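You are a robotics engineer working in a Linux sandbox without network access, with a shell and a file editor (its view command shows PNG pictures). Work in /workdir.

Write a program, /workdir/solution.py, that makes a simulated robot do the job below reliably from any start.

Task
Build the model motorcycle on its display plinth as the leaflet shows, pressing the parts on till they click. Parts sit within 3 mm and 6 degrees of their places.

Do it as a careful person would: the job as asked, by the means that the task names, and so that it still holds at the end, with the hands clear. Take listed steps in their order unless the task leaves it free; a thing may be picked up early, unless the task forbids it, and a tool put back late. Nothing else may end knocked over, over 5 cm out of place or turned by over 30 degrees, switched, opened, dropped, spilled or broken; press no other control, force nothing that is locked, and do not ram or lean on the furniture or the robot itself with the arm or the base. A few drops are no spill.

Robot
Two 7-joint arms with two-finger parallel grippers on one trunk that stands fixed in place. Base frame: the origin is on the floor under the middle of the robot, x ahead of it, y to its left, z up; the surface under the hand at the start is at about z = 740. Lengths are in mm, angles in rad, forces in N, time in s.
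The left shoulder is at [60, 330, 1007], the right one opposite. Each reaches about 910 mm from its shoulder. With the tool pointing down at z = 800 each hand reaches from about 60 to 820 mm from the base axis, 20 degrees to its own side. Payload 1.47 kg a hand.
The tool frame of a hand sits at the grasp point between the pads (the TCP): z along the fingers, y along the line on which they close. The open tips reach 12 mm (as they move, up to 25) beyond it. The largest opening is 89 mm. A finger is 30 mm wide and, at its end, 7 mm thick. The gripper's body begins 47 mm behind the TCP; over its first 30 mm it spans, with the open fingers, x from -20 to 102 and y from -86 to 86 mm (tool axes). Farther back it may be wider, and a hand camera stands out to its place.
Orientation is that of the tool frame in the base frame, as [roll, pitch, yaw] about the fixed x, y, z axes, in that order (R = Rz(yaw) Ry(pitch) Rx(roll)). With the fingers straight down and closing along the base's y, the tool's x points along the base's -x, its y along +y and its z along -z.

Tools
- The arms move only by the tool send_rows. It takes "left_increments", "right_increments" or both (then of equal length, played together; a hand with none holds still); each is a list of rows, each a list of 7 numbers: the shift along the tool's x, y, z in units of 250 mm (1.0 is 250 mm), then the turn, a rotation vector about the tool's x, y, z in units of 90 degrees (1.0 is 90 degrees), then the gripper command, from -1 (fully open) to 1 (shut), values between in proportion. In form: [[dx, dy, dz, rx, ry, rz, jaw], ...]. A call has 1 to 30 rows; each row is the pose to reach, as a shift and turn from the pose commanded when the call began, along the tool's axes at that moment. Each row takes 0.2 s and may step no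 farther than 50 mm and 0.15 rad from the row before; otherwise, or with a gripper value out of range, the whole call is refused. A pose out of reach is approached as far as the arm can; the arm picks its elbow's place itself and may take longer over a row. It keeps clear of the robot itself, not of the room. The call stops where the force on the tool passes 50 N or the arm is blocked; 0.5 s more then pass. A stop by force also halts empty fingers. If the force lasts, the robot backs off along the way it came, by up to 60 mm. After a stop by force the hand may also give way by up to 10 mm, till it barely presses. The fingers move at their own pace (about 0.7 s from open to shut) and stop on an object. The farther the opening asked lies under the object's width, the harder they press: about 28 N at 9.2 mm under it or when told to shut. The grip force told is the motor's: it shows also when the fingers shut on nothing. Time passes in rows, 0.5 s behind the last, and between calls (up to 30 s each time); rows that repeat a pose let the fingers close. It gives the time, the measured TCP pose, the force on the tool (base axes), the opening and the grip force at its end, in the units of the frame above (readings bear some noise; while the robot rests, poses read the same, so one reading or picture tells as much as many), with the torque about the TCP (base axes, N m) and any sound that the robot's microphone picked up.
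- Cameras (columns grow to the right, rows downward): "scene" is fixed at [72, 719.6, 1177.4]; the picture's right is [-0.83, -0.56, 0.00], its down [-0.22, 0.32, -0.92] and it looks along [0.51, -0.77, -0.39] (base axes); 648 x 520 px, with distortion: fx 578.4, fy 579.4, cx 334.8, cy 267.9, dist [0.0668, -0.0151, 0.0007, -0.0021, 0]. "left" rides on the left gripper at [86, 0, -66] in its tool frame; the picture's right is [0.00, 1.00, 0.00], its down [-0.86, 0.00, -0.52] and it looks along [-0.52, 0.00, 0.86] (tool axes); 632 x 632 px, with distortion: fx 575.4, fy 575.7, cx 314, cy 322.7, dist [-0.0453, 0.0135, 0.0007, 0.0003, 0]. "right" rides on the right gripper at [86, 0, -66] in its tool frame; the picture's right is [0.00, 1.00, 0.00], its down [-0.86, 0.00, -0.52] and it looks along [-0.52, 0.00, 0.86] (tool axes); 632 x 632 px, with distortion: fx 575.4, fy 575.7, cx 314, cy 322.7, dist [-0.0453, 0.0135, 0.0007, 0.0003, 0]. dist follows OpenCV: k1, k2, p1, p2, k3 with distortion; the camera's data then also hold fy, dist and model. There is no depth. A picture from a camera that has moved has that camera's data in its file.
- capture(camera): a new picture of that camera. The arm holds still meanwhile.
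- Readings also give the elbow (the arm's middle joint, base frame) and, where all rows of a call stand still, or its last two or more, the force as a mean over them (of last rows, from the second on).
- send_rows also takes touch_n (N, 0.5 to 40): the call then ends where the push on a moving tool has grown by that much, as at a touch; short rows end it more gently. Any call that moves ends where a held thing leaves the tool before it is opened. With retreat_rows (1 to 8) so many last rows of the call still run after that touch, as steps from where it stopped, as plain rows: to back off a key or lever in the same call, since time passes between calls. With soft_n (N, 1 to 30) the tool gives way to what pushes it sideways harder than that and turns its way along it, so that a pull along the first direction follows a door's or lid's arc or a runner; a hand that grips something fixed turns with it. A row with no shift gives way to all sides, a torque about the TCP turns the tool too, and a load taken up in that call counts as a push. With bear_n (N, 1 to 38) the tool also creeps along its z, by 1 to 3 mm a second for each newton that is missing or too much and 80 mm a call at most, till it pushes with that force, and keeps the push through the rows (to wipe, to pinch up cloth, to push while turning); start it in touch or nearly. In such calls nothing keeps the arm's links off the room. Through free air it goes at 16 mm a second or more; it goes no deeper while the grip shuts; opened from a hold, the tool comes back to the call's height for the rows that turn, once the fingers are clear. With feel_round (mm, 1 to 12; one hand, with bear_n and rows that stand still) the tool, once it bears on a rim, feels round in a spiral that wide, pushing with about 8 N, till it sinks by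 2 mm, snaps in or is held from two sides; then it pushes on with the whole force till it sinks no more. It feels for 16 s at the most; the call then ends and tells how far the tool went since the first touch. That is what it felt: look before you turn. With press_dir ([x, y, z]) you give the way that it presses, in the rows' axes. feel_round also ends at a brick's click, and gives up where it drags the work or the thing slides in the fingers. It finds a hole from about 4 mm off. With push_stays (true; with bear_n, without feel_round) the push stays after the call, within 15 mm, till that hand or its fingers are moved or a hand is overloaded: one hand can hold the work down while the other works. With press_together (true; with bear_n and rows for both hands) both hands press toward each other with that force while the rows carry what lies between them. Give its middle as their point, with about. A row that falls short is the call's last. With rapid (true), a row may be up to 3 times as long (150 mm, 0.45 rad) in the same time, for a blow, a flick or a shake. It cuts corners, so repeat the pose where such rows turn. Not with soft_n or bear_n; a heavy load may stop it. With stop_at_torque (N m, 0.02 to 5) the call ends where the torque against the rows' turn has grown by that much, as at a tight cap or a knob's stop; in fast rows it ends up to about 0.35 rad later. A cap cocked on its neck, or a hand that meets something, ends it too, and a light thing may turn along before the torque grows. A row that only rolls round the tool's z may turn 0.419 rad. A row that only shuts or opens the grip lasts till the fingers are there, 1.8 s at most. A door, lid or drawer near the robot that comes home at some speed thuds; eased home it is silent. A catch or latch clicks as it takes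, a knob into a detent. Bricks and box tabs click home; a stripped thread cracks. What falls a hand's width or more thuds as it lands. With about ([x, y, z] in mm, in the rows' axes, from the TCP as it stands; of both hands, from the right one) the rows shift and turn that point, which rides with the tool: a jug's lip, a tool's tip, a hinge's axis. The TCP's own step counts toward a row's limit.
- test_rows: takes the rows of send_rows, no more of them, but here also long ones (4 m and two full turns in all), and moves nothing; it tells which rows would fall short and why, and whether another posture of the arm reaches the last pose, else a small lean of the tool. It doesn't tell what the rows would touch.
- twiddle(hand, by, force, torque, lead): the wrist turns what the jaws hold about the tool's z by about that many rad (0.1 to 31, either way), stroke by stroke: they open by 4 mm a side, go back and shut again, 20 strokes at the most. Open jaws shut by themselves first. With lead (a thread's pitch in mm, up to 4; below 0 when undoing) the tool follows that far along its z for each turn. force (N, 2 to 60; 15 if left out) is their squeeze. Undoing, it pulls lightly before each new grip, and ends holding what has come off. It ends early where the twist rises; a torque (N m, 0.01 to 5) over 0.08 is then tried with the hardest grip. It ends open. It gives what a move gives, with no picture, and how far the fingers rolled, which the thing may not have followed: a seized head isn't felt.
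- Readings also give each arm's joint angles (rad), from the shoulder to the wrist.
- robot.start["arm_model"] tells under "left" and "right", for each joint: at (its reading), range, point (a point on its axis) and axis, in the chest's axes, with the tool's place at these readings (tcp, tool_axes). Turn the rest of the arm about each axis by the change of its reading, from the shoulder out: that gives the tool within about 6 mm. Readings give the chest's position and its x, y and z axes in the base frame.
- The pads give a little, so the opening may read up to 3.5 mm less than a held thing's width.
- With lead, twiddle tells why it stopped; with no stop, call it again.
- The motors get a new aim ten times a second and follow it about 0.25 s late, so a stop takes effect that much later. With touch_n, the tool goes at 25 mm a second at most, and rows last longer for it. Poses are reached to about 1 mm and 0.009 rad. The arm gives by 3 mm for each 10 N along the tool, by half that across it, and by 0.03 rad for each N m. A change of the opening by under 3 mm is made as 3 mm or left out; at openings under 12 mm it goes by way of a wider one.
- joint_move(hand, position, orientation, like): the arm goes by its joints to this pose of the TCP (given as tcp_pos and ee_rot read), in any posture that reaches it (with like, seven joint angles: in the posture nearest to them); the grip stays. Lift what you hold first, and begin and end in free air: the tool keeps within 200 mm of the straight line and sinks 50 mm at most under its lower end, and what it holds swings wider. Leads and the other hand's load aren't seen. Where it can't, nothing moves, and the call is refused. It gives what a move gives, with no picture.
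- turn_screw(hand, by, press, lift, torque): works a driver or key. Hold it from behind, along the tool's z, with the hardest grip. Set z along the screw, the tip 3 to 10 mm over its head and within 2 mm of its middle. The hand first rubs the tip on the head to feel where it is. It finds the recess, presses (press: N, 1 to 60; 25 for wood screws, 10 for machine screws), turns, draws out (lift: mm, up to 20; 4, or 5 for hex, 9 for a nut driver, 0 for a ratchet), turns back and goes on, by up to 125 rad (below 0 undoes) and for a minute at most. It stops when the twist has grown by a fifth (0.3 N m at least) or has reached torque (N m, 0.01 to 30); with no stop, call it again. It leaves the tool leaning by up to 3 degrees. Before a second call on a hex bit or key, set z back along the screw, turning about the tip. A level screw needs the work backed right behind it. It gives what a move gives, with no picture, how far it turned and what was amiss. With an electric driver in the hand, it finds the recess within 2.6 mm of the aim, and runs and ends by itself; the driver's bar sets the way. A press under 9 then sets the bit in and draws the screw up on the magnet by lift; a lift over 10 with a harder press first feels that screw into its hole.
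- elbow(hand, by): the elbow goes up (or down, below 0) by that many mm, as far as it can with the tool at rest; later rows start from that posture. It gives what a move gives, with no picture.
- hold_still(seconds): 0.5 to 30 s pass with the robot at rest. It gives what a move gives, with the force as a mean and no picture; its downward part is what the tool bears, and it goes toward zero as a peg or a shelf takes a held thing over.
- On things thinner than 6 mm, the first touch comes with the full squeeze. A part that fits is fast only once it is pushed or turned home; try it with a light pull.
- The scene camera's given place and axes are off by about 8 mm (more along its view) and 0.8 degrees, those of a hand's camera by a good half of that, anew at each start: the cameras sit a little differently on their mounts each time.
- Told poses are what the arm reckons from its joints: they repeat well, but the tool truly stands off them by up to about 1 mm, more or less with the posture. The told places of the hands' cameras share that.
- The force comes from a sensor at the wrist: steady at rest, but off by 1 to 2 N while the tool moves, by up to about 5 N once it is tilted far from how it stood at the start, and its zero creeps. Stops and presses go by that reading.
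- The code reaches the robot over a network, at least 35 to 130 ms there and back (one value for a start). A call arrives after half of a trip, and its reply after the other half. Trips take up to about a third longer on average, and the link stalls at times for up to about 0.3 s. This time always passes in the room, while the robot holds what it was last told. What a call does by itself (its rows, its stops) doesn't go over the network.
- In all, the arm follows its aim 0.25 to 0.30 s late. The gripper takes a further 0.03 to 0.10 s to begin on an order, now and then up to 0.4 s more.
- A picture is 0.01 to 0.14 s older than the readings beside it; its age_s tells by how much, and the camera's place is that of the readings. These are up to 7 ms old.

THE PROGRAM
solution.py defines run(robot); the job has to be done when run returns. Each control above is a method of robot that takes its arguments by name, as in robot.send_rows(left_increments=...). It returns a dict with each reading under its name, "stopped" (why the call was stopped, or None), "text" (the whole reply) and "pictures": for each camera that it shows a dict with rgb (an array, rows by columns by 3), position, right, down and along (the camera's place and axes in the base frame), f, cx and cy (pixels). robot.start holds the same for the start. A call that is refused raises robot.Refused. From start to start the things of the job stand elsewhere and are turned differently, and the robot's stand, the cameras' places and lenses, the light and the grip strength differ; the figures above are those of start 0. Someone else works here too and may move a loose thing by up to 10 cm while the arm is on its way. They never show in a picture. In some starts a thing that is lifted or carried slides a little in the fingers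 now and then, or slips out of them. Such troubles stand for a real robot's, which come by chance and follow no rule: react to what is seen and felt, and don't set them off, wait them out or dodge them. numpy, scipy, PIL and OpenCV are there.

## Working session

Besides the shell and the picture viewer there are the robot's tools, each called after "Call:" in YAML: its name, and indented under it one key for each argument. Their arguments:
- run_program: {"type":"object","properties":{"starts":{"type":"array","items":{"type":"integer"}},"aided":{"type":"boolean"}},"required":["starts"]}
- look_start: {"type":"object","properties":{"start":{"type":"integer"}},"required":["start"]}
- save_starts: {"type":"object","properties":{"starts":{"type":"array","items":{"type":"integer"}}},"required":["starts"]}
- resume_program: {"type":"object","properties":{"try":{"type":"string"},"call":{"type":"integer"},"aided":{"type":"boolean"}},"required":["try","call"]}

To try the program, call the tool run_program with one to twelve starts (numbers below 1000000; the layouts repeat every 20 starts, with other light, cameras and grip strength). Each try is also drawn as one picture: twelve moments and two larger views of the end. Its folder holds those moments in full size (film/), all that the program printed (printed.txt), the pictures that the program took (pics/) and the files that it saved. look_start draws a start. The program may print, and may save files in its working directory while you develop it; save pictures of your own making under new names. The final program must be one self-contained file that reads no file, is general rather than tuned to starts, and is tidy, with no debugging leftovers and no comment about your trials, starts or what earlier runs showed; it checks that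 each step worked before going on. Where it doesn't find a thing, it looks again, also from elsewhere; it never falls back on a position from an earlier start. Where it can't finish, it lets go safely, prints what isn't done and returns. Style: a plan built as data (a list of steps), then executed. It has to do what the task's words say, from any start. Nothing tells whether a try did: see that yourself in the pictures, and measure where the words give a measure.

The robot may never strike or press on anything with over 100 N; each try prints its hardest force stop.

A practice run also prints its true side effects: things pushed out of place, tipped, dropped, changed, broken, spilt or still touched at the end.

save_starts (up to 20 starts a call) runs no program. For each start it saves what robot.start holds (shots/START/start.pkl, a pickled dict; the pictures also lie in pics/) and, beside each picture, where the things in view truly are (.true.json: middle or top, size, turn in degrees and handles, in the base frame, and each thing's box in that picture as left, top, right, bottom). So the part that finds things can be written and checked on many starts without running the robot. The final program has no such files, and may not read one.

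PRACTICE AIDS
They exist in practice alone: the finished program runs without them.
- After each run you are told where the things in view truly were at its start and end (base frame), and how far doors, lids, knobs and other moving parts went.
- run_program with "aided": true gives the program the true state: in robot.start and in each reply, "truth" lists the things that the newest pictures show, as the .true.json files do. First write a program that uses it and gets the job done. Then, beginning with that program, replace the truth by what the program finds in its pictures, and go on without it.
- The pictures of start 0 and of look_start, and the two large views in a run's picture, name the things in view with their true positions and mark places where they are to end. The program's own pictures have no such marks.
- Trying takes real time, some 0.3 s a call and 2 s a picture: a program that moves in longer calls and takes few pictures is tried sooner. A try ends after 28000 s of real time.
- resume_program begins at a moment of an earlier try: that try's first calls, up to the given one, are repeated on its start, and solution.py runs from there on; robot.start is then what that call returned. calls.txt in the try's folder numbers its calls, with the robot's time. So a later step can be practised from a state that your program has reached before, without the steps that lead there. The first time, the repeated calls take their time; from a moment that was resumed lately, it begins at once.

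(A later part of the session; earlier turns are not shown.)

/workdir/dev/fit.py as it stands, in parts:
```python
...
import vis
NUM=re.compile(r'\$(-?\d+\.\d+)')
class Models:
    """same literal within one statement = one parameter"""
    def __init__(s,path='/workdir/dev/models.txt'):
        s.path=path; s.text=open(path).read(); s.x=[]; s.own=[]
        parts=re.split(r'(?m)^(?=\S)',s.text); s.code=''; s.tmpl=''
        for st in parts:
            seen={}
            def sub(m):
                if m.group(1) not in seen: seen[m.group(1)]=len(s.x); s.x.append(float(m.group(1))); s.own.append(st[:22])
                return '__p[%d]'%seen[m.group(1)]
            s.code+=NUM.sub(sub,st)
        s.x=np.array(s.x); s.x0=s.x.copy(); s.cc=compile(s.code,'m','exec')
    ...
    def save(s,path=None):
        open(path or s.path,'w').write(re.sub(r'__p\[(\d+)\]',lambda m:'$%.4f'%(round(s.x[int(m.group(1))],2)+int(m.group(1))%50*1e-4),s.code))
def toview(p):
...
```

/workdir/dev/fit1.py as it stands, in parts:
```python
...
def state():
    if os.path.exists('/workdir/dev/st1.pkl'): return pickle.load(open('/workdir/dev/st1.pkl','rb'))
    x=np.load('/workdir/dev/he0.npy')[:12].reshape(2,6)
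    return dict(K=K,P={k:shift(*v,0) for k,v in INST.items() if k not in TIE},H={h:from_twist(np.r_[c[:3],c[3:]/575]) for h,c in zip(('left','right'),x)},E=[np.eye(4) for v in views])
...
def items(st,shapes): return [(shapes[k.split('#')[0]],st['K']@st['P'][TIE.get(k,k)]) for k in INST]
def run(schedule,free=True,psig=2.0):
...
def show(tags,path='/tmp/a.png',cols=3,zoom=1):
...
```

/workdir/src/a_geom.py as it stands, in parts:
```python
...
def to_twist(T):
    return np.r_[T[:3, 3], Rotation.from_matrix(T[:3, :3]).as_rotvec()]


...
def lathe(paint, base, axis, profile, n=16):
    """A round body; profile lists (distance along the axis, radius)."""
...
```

View /tmp/a.png

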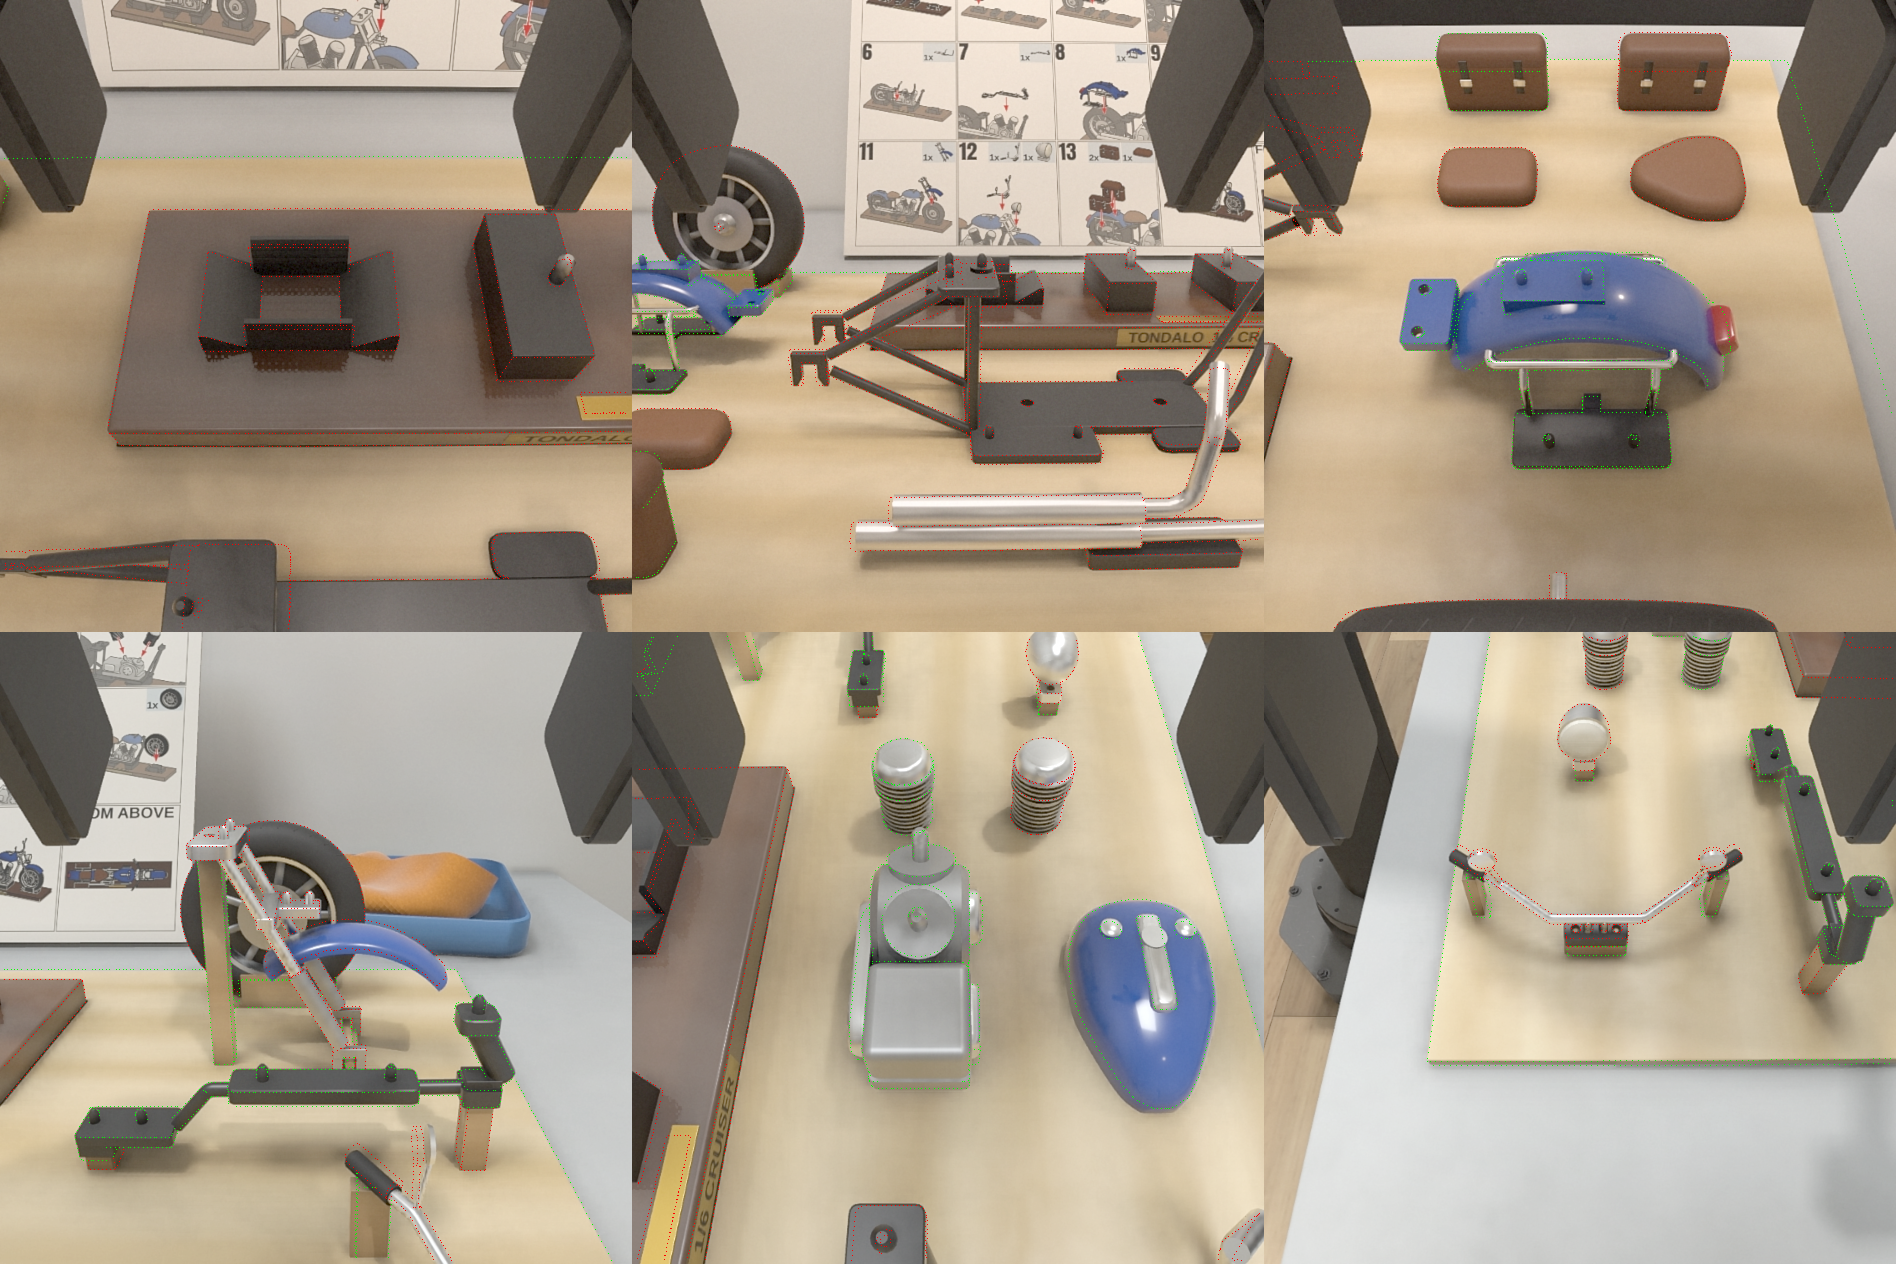

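```bash
cd /workdir/dev; python3 - <<'E'
import re
t=open('models0.txt').read()
t=t.replace("$-450.0, $440.0","$-440.0, $440.0").replace("$-32.0, $31.0, $-45.0, $-37.0","$-35.0, $35.0, $-48.0, $-39.0").replace("$-48.5, $-24.5, $23.0, $62.0, $66.0","$-50.0, $-26.5, $23.0, $62.0, $66.0").replace("($-30.0, 0, $66.0)","($-32.0, 0, $66.0)").replace("($-30.0, 0, $68.0)","($-32.0, 0, $68.0)").replace("($-44.0, $9.0, $66.0)","($-45.5, $9.0, $66.0)")
t=t.replace("($-10.5, $44.0, $46.0)","($-8.0, $44.0, $46.0)").replace("($-10.5, $45.0, $50.0)","($-8.0, $45.0, $50.0)")
tie={'def chock':'3.5 20.0 37.0 17.0','def wheel':'42.0 50.0 53.0',"M['plinth']":'205.0 14.0 34.0 32.0 2.9',"M['frame']":'4.0 66.0 -32.0 68.0 92.0 6.0 -29.5 3.1 -114.0 -99.0 24.0 27.0',"M['engine']":'17.5 13.0 15.0',
"M['cylinder']":'12.0 24.0 13.5 33.0',"M['exhaust']":'6.0 8.5 2.2 4.4 3.0 -8.0',"M['backbone']":'6.0 2.0 18.5 65.0 9.0 -79.5',"M['fender']":'33.5 53.5 2.0 6.0 3.0 40.0 22.0 33.0 7.5 1.5 27.0 24.0 -28.0 19.0',
"M['fork']":'112.0 81.0 2.0 6.0 19.0 -13.0 56.0 17.5 3.5 18.5 4.0',"M['fork stand']":'11.0 22.5 12.0',"M['handlebar']":'15.0 19.0 22.0 3.2 5.2 2.0 -16.0 33.5',"M['pannier']":'27.8 28.5',"M['pad']":'24.0'}
out=''
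for st in re.split(r'(?m)^(?=\S)',t):
    for k,v in tie.items():
        if st.startswith(k):
            for l in v.split(): st=re.sub(r'\$'+re.escape(l)+r'(?!\d)','$'+l+'t',st)
    out+=st
# separate the few equal numbers that mean different things
out=out.replace("($-99.0t, $22.5, $40.0)","($-99.0, $22.5, $40.0)").replace("(-$18.0, $18.0), (-$15.0t, $20.5), ($15.0t, $20.5), ($18.0, $18.0)","(-$18.0t, $18.1t), (-$15.0t, $20.5t), ($15.0t, $20.5t), ($18.0t, $18.1t)").replace("$-8.0, $17.5t","$-8.0, $17.5").replace("($13.0t, $17.0","($13.0, $17.0").replace("($17.5t, 0, $19.0)","($17.5, 0, $19.0)")
out=out.replace("$-4.5, $12.0, 0, $6.0t","$-4.5, $12.0, 0, $6.0t").replace("-3, $6.0t, 2","-3, $6.0, 2").replace("($4.0t, $58.0)","($4.0, $58.0)").replace("$14.5, $19.0t","$14.5, $19.0")
open('models.txt','w').write(out)
s=open('fit.py').read()
s=s.replace(r"\$(-?\d+\.\d+)')",r"\$(-?\d+\.\d+t?)')")
s=s.replace("if m.group(1) not in seen: seen[m.group(1)]=len(s.x); s.x.append(float(m.group(1))); s.own.append(st[:22])","if m.group(1) not in seen or m.group(1)[-1]!='t': seen[m.group(1)]=len(s.x); s.x.append(float(m.group(1).rstrip('t'))); s.own.append(m.group(1)[-1]=='t')")
s=s.replace("lambda m:'$%.4f'%(round(s.x[int(m.group(1))],2)+int(m.group(1))%50*1e-4)","lambda m:('$%.4ft'%(round(s.x[int(m.group(1))],2)+int(m.group(1))%49*1e-4) if s.own[int(m.group(1))] else '$%.2f'%s.x[int(m.group(1))])")
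open('fit.py','w').write(s)
E
time python3 -c "
from fit1 import *
run([(10,4),(8,3),(6,2),(4,1.5),(3,1),(3,.8)],psig=1.0)
"; sed -E 's/\$//g; s/(\.[0-9]{2})[0-9]{2}t/\1/g' models.txt | grep -A9 -E "^M\['(plinth|frame)" | cut -c1-330
```

```text
10 4 210528 mean w 0.503
8 3 210577 mean w 0.553
6 2 211009 mean w 0.592
4 1.5 212175 mean w 0.607
3 1 213192 mean w 0.615
3 0.8 215562 mean w 0.616
{'plinth': 0.63, 'board': 0.63, 'wide wheel': 0.67, 'wide stand': 0.57, 'narrow wheel': 0.67, 'narrow stand': 0.58, 'frame': 0.66, 'engine': 0.58, 'cylinder': 0.57, 'cylinder#2': 0.56, 'exhaust': 0.51, 'backbone': 0.6, 'backbone stand': 0.58, 'fender': 0.63, 'saddle': 0.76, 'tank': 0.57, 'fork': 0.6, 'fork stand': 0.59, 'handlebar': 0.59, 'handlebar stand': 0.6, 'lamp': 0.53, 'lamp stand': 0.56, 'pannier': 0.64, 'pannier#2': 0.67, 'pad': 0.78}
left [ 0.21  4.45 -8.98  3.91 -5.62 -0.21]
right [ 0.44  3.   -0.29 -1.54  6.94  2.42]
K [-6.000e-04 -0.000e+00 -3.308e-01 -1.100e-03  3.000e-04  0.000e+00] E rms [0.2113 0.2094 0.2337 0.0005 0.0005 0.0005]
M['plinth'] = (slab('walnut', -204.49, 204.49, 51.33, 0, 16.02, 1.5) + slab('black', -61.91, -33.11, 31.91, 16.02, 35.90) + slab('black', 16.14, 45.90, 31.91, 16.02, 35.90)
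    + peg('chrome', (-40.02, 0, 35.90), 3.01, 13.68) + peg('chrome', (23.95, 0, 35.90), 3.01, 13.57)
    + chock('black', -136.01, 16.02, 15.47) + chock('black', 136.10, 16.02, 12.44) + box('brass', -33.89, 33.86, -51.37, -39.08, 16.02, 16.53))
M['board'] = box('wood', -439.76, 439.98, -249.77, 99.61, -5.73, 0)
M['wide wheel'] = moved(wheel(8.39, 12.44, 14.61, 23.79), shift(0, 0, 53.29))
M['narrow wheel'] = moved(wheel(5.57, 9.50, 11.69, 21.88), shift(0, 0, 53.41))
M['wide stand'] = chock('stand', 0, 0, 15.35)
M['narrow stand'] = chock('stand', 0, 0, 12.40)
M['frame'] = (slab('black', -40.10, 75.73, 20.86, 0, 4.24) + hole(-10.27, 0, 4.24, 3.13) + hole(53.88, 0, 4.24, 3.13)
    + box('black', -38.14, 15.72, -41.98, -21.51, 0, 4.24, 2.5) + peg('black', (-30.24, -28.78, 4.24), 1.88, 5.95) + peg('black', (7.71, -28.78, 4.24), 1.93, 5.95)
    + slab('black', -52.22, -27.19, 23.45, 66.14, 69.76, 2.5) + lathe('black', (-33.21, 0, 69.76), Z, [(0, 4.79), (0.67, 4.01)]) + peg('black', (-33.21, 0, 66.16), 4.62, 5.95)
    + slab('black', 101.85, 113.72, 6.91, 87.05, 93.71, 1.5) + peg('black', (107.79, 0, 93.71), 2.17, 5.95)
    + pair(box('black', 41.75, 77.66, 20.88, 36.00, 0.75, 4.24, 4.5) + peg('black', (-47.20, 8.99, 69.76), 1.91, 5.95)
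    + tube('black', 2.18, (-37.11, 21.47, 3.07), (-37.20, 21.60, 63.14))
    + tube('black', 2.31, (-50.05, 21.50, 67.25), (-97.74, 21.47, 40.22)) + tube('black', 2.27, (-36.66, 21.50, 2.34), (-97.09, 21.51, 33.10))
    + box('black', -113.67, -98.83, 19.24, 22.74, 36.39, 40.95) + box('black', -113.67, -109.63, 19.30, 22.74, 26.35, 38.01) + box('black', -102.78, -98.83, 19.26, 22.74, 26.35, 38.01)
    + tube('black', 2.39, (74.04, 17.97, 3.48), (81.74, 17.01, 16.12), (106.46, 5.14, 86.32))))
M['engine'] = (slab('alloy', -44.59, 43.26, 17.86, 0, 9.50, 1.5) + cushion('alloy', -44.55, -9.00, 17.86, 6.99, 33.24, 3.5, 3, 1)
real	1m39.186s
user	1m38.484s
sys	0m3.067s
```

```bash
cd /workdir/dev; python3 - <<'E'
import re
t=open('models.txt').read()
t=re.sub(r"lathe\('black', \(\$-33[^\n]*\n","lathe('black', ($-33.20t, 0, 69.7), Z, [(0, $4.6t), ($2.0, $4.6t)]) + peg('black', ($-33.20t, 0, 71.7), 2, $6.0)\n",t)
open('models.txt','w').write(t)
E
python3 -c "
from fit1 import *
run([(6,2),(3,1),(3,.8)],psig=1.0)
show([('frameR_0_-38','frame',760),('fork_0_-38','fork',760),('fender_0_-38','fender',760),('exh_0_-38','exhaust',760)],cols=2)
show([('engine_-180_-38','engine',380),('engine_0_-38','engine',380),('tank_0_0','tank',380),('tank_-90_0','tank',380),('lamp_0_0','lamp',380),('cyl_-180_-38','cylinder#2',380),('pann_180_-38','pannier',380),('pann_180_-38','saddle',380),('lamp_-270_-38','handlebar',380),('back_-270_0','backbone',380),('wide_0_0','wide wheel',380),('narrow_-270_-38','narrow wheel',380)],'/tmp/b.png',cols=4)
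" | tail -3
```

```text
Traceback (most recent call last):
  File "<string>", line 3, in <module>
    run([(6,2),(3,1),(3,.8)],psig=1.0)
    ~~~^^^^^^^^^^^^^^^^^^^^^^^^^^^^^^^
  File "/workdir/dev/fit1.py", line 16, in run
    shapes={k:Shape(v) for k,v in m.build().items()}; D=m.jac(); its=items(st,shapes)
              ~~~~~^^^
  File "<string>", line 142, in __init__
  File "scipy/spatial/_qhull.pyx", line 2492, in scipy.spatial._qhull.ConvexHull.__init__
  File "scipy/spatial/_qhull.pyx", line 356, in scipy.spatial._qhull._Qhull.__init__
scipy.spatial._qhull.QhullError: QH6154 Qhull precision error: Initial simplex is flat (facet 1 is coplanar with the interior point)

While executing:  | qhull i Qt
Options selected for Qhull 2020.2.r 2020/08/31:
  run-id 1142343564  incidence  Qtriangulate  _pre-merge  _zero-centrum
  _max-width 64  Error-roundoff 5e-14  _one-merge 3.5e-13  _near-inside 1.8e-12
  Visible-distance 1e-13  U-max-coplanar 1e-13  Width-outside 2e-13
  _wide-facet 6e-13  _maxoutside 4e-13

precision problems (corrected unless 'Q0' or an error)
      3 degenerate hyperplanes recomputed with gaussian elimination
      3 nearly singular or axis-parallel hyperplanes
      3 zero divisors during back substitute
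      3 zero divisors during gaussian elimination

The input to qhull appears to be less than 3 dimensional, or a
computation has overflowed.

Qhull could not construct a clearly convex simplex from points:
- p2(v4):   -33    21    36
- p1(v3):   -33    21    36
- p12(v2):    31    21    36
- p0(v1):   -33    21    36

The center point is coplanar with a facet, or a vertex is coplanar
with a neighboring facet.  The maximum round off error for
computing distances is 5e-14.  The center point, facets and distances
to the center point are as follows:

center point   -16.92    21.49    36.33

facet p1 p12 p0 distance=    0
facet p2 p12 p0 distance=    0
facet p2 p1 p0 distance= -9.2
facet p2 p1 p12 distance=    0

These points either have a maximum or minimum x-coordinate, or
they maximize the determinant for k coordinates.  Trial points
are first selected from points that maximize a coordinate.

The min and max coordinates for each dimension are:
  0:    -32.88     30.97  difference= 63.85
  1:     21.49     21.49  difference=    0
  2:     36.33     36.33  difference=    0

If the input should be full dimensional, you have several options that
may determine an initial simplex:
  - use 'QJ'  to joggle the input and make it full dimensional
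  - use 'QbB' to scale the points to the unit cube
  - use 'QR0' to randomly rotate the input for different maximum points
  - use 'Qs'  to search all points for the initial simplex
  - use 'En'  to specify a maximum roundoff error less than 5e-14.
  - trace execution with 'T3' to see the determinant for each point.

If the input is lower dimensional:
  - use 'QJ' to joggle the input and make it full dimensional
  - use 'Qbk:0Bk:0' to delete coordinate k from the input.  You should
    pick the coordinate with the least range.  The hull will have the
    correct topology.
  - determine the flat containing the points, rotate the points
    into a coordinate plane, and delete the other coordinates.
  - add one or more points to make the input full dimensional.
```

View /tmp/a.png

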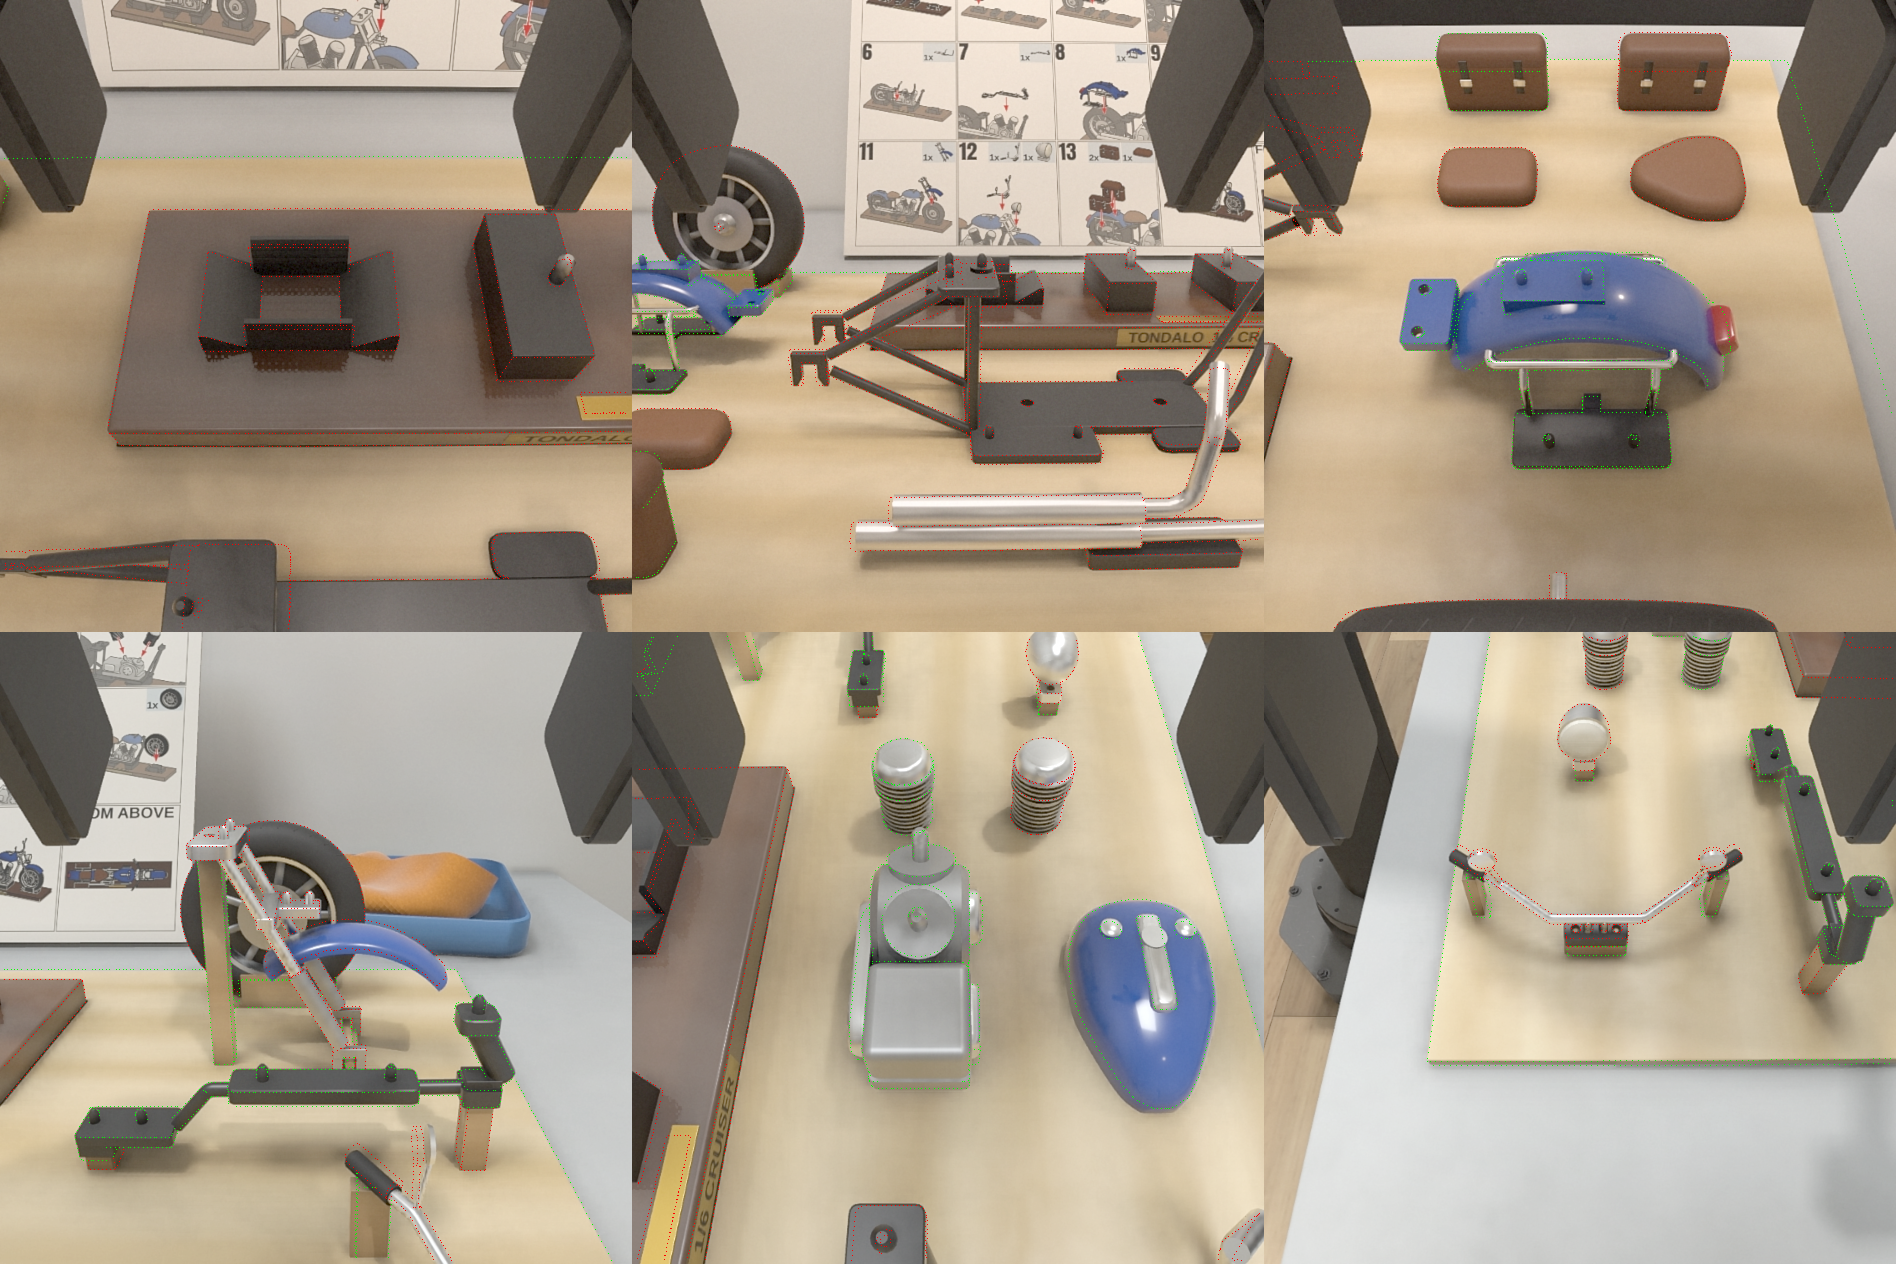

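View /tmp/b.png

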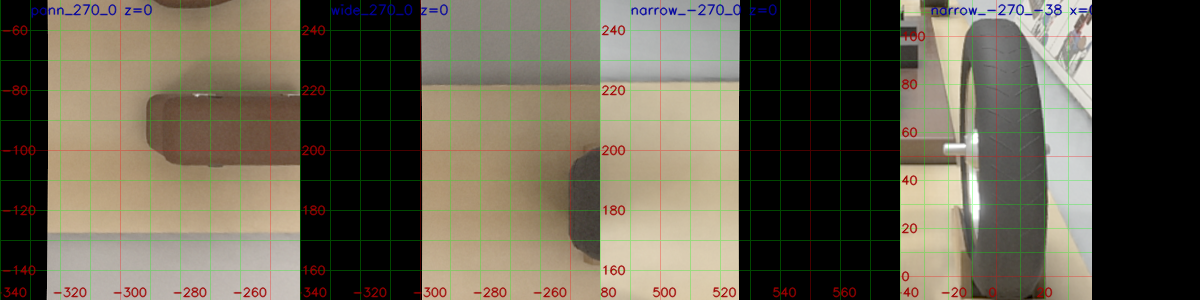

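```bash
cd /workdir/dev; sed -E 's/\$//g; s/(\.[0-9]{2})[0-9]{2}t/\1/g' models.txt | awk 'NR<9 || NR>26'; python3 -c "
from fit1 import *
st=state()
for k,T in st['P'].items(): print(k,np.round(to_twist(inv(st['P']['plinth'])@T)[[0,1,5]]*[1,1,57.3],2))"
```

```text
def chock(paint, x, z, half):
    ramp = prism(paint, -half - 3.96, half + 3.96, (15.92, 0), (37.01, 0), (37.01, 11.51), (33.97, 11.49))
    wall = hull(paint, [(u, half + y, w) for u in (-19.03, 19.03) for y, w in ((0, 0), (3.96, 0), (3.96, 21.16), (2.06, 21.16), (0, 15.29))])
    return moved(ends(ramp) + pair(wall), shift(x, 0, z))

def wheel(tread, shoulder, half, axle):
    return (lathe('black', (0, 0, 0), Y, [(-half, 46.00), (-shoulder, 51.09), (-tread, 53.46), (tread, 53.46), (shoulder, 51.09), (half, 46.00)], 48)
            + tube('chrome', 2.15, (0, -axle, 0), (0, axle, 0)))
    + tube('black', 2.39, (74.04, 17.97, 3.48), (81.74, 17.01, 16.12), (106.46, 5.14, 86.32))))
M['engine'] = (slab('alloy', -44.59, 43.26, 17.86, 0, 9.50, 1.5) + cushion('alloy', -44.55, -9.00, 17.86, 6.99, 33.24, 3.5, 3, 1)
    + lathe('alloy', (17.27, 0, 18.12), Y, [(-17.94, 19.27), (-15.07, 21.86), (15.07, 21.86), (17.94, 19.27)], 24)
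    + moved(ends(moved(lathe('alloy', (0, 0, 0), Z, [(-14, 12.55), (0, 12.55)], 24) + peg('alloy', (0, 0, 0), 3.29, 12.21), shift(14.47, 0, 38.49) @ turn(Y, 22.66))), shift(17.27, 0, 0))
    + hull('chrome', np.vstack([lathe('chrome', (x, 0, z), Y, [(17, r), (21.17, r), (24.00, r - 2)])[0][1] for x, z, r in ((-27.20, 18.13, 10.86), (15.87, 18.37, 9.41))]))
    + lathe('chrome', (17.26, 0, 21.47), Y, [(-17, 10.94), (-21.19, 10.04), (-22.03, 8.06)]) + box('chrome', -38.70, -15.62, -18.02, -17, 11.64, 27.12))
M['cylinder'] = (lathe('fins', (0, 0, 0), Z, [(0, 11.99), (27.31, 11.99)], 24) + lathe('fins', (0, 0, 0), Z, [(27.31, 13.59), (29.96, 13.59)], 24)
    + lathe('chrome', (0, 0, 0), Z, [(29.96, 13.56), (35.87, 11.96), (38.65, 10.22), (39.00, 6.00)], 24))
M['exhaust'] = (box('black', -23.69, 25.98, -4.81, 11.67, 0, 6.28, 1.5) + hole(-17.93, 7.57, 6.28, 2.09) + hole(20.13, 7.57, 6.28, 2.09)
    + tube('chrome', 3.69, (-98.32, 0, 10.15), (-7.95, 0, 10.36)) + tube('chrome', 3.69, (-86.10, 0, 20.15), (-7.95, 0, 20.08))
    + tube('chrome', 2.22, (-8, 0, 11.09), (82.03, 0, 12.05), (88.31, 0, 16.46), (93.80, 1.03, 44.94), (82.46, 16.53, 61.29))
    + tube('chrome', 2.22, (-8, 0, 21.14), (1.71, 0, 20.91), (8.14, 0, 23.88), (11.02, 1.02, 48.63), (17.32, 17.56, 62.09)))
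M['backbone'] = (slab('black', -79.83, -44.17, 8.94, 18.79, 18.72, 1.5) + slab('black', -79.83, -66.98, 8.94, 8.25, 14.95, 1.5)
    + peg('black', (-74.81, 0, 18.72), 2.04, 6.00) + peg('black', (-56.82, 0, 18.72), 2.04, 6.00)
    + tube('black', 2.67, (-43.74, 0, 17.67), (-30.91, 0, 33.55), (62.59, 0, 34.85))
    + slab('black', -22.65, 44.93, 6.94, 32.11, 37.83, 2) + peg('black', (-10.83, 0, 38.05), 2.04, 6.00) + peg('black', (35.18, 0, 38.09), 2.04, 6.00)
    + slab('black', 60.28, 74.10, 6.93, 30.23, 37.11, 1.5) + tube('black', 4.85, (75.27, 0, 39.58), (64.57, 0, 59.33))
    + slab('black', 57.43, 70.97, 6.75, 59.03, 65.04, 2.5) + peg('black', (64.15, 0, 65.04), 2.04, 6.00))
M['backbone stand'] = slab('stand', -78.85, -69.06, 4.83, 0, 7.22) + slab('stand', 62.21, 71.97, 4.92, 0, 30.01)
M['fender'] = (arch('blue', -1.27, -6.99, 31.55, 173.72, [(17.93, 50.65), (17.13, 55.10), (13.87, 57.54), (5.05, 59.41)], 14)
    + slab('blue', 45.87, 63.57, 13.95, 29.19, 34.98, 1.5) + slab('blue', -9.32, 24.75, 8.05, 44, 54.12)
    + peg('blue', (-3.33, 0, 54.12), 1.99, 5.78) + peg('blue', (18.62, 0, 54.12), 1.99, 5.78)
    + moved(cushion('red', -5.82, 5.82, 8.63, -3, 7.61, 2, 2, 0.5), shift(-53.67, 0, 18.24) @ turn(Y, -64.85))
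    + pair(hole(57.66, 9.00, 34.98, 2.07) + box('black', -35.18, 24.48, 26.08, 48.90, 0, 2.97, 2) + box('black', -9.15, -2.42, 19.70, 28.01, 0, 2.97)
    + peg('black', (-21.40, 39.98, 2.97), 1.99, 5.78) + peg('black', (10.62, 39.98, 2.97), 1.99, 5.78)
    + tube('chrome', 0.00, (-32.88, 21.49, 36.33), (30.97, 21.49, 36.33))
    + tube('chrome', 0.00, (-26.12, 21.49, 36.33), (-26.12, 29.17, 24.26), (-26.12, 27.77, 2.97)) + tube('chrome', 0.00, (17.51, 21.49, 36.33), (17.51, 29.17, 24.26), (17.51, 28.61, 2.97))))
M['saddle'] = hull('leather', [(x * s + dx, k * y * s, z) for z, s, dx in ((0, 1.00, 0), (1.88, 1, 0), (7.02, 1, 0), (9.98, 0.95, -0.00), (12.45, 0.80, 0.00)) for k in (1, -1)
    for x, y in ((-28.40, 5), (-27.53, 13.84), (-22.90, 21.52), (-17.39, 24.72), (-8.97, 25.06), (-1.00, 24.22), (7.03, 20.57), (22.63, 11.01), (26.46, 6.85), (27.75, 2))])
M['tank'] = (hull('blue', [(x * s + dx, k * y * t, z) for z, s, t, dx in ((0, 1.01, 1.03, 0.02), (0.41, 1.03, 1.00, 0), (6.96, 1, 1, 0), (13.63, 0.92, 0.97, 1.72), (20.65, 0.76, 0.85, 3.92), (23.91, 0.62, 0.61, 7.02), (25.50, 0.30, 0.25, 9.00)) for k in (1, -1)
    for x, y in ((-41.38, 3), (-39.59, 8.06), (-33.53, 13.49), (-19.63, 20.96), (-6.15, 25.46), (6.01, 26.51), (17.48, 26.83), (26.85, 24.99), (35.99, 20.12), (40.64, 11.17), (41.39, 3))])
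    + slab('chrome', -13.01, 25.23, 3.47, 22, 28.61, 1.5) + pair(lathe('chrome', (20.07, 14.01, 18), Z, [(0, 0.97), (8.73, 3.98)])))
M['fork'] = (slab('chrome', -55.90, -36.33, 22.85, 107.03, 113.20, 4.5) + hole(-50.20, 0, 113.20, 2.63)
    + slab('chrome', -29.42, -21.35, 21.93, 76.89, 82.02, 2) + slab('chrome', -20.71, -2.24, 6.91, 76.93, 82.02, 1.5)
    + peg('chrome', (-17.15, 0, 82.02), 1.99, 5.57) + peg('chrome', (-7.10, 0, 82.02), 1.99, 5.57)
    + arch('blue', 10.96, 12.24, 39.48, 132.55, [(14.51, 51.56), (13.96, 54.82), (11.24, 57.05), (4.12, 58.44)], 9)
    + pair(peg('chrome', (-42.20, 9.00, 113.20), 1.99, 5.57) + tube('chrome', 2.96, (-41.22, 19.02, 107.40), (-12.67, 19.02, 56.06)) + tube('alloy', 4.12, (-12.67, 19.02, 56.06), (6.95, 19.02, 20.67))
    + box('alloy', 3.45, 18.35, 17.26, 20.72, 14.29, 18.86) + box('alloy', 3.45, 7.50, 17.26, 20.87, 4.37, 14.57) + box('alloy', 14.33, 18.35, 17.26, 20.80, 4.37, 15.00)))
M['fork stand'] = slab('stand', -55.07, -45.21, 4.93, 0, 106.95) + slab('stand', 5.99, 15.82, 13.86, 0, 9.99) + tube('stand', 2.16, (10.92, -22.90, 11.90), (10.92, 22.90, 11.90))
M['handlebar'] = (slab('black', -4.45, 5.97, 13.89, 8.32, 13.72, 1.5) + tube('chrome', 0.00, (0, -19.11, 22.60), (0, 19.11, 22.60))
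    + pair(hole(0, 8.93, 13.72, 0.47) + tube('chrome', 1.68, (0, 3.18, 15), (0, 3.18, 22)) + tube('chrome', 0.00, (0, 19.11, 22.60), (-10.81, 39.05, 32.37), (-15.44, 45.85, 31.14))
    + tube('black', 3.17, (-15.44, 46.67, 31.14), (-26.46, 61.96, 31.16)) + tube('chrome', 0.89, (-9.98, 40.46, 32.87), (-6.81, 43.76, 46.27))
    + lathe('chrome', (-6.80, 44.95, 51.24), X, [(-0.8, 5.32), (0.8, 5.32)])))
M['handlebar stand'] = slab('stand', -4.27, 5.30, 13.85, 0, 7.98) + pair(box('stand', -27.36, -15.59, 52.10, 57.89, 0, 27.86))
M['lamp'] = (slab('chrome', -8.65, 9.87, 5.90, 7.96, 14.11, 1.5)
    + lathe('chrome', (0, 0, 27.81), X, [(-12.75, 1), (-10.46, 6.07), (-7.23, 9.77), (0.99, 13.21), (9.75, 13.96), (11.89, 10.91), (13.56, 4.98)], 24))
M['lamp stand'] = slab('stand', -9.08, 10.40, 4.93, 0, 8.40)
M['pannier'] = cushion('leather', -27.92, 27.92, 9.45, 0, 28.02, 4.21, 1, 0.44) + cushion('leather', -28.35, 28.35, 9.90, 27.34, 38.30, 4.94, 7.48, 1)
M['pad'] = cushion('leather', -24.05, 24.05, 16.05, 0, 12.17, 8.08, 5.72, 0.60)
plinth [0. 0. 0.]
wide wheel [-3.1994e+02  5.9960e+01  1.0000e-02]
wide stand [-3.1997e+02  5.9950e+01 -2.0000e-02]
narrow wheel [ 3.2015e+02  5.9960e+01 -1.0000e-02]
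narrow stand [3.2016e+02 6.0030e+01 4.0000e-02]
frame [-111.8  -120.01    0.  ]
engine [  95.79 -120.02   -0.  ]
cylinder [ 185.12 -172.05   -1.11]
cylinder#2 [ 185.18 -110.02    0.6 ]
exhaust [-9.1120e+01 -2.1341e+02  2.0000e-02]
backbone [338.15 -85.07   0.  ]
fender [-324.64  -55.02    0.  ]
saddle [-3.7873e+02 -1.5000e+02  7.0000e-02]
tank [ 8.4020e+01 -2.0505e+02 -5.0000e-02]
fork [350.27 -13.04   0.  ]
handlebar [ 3.8469e+02 -1.8005e+02 -1.0000e-02]
lamp [ 2.6952e+02 -1.8508e+02  6.0000e-02]
pannier [-3.7497e+02 -2.1296e+02 -1.0000e-02]
pannier#2 [-2.8002e+02 -2.1296e+02 -5.0000e-02]
pad [-2.7999e+02 -1.4999e+02 -4.0000e-02]
```

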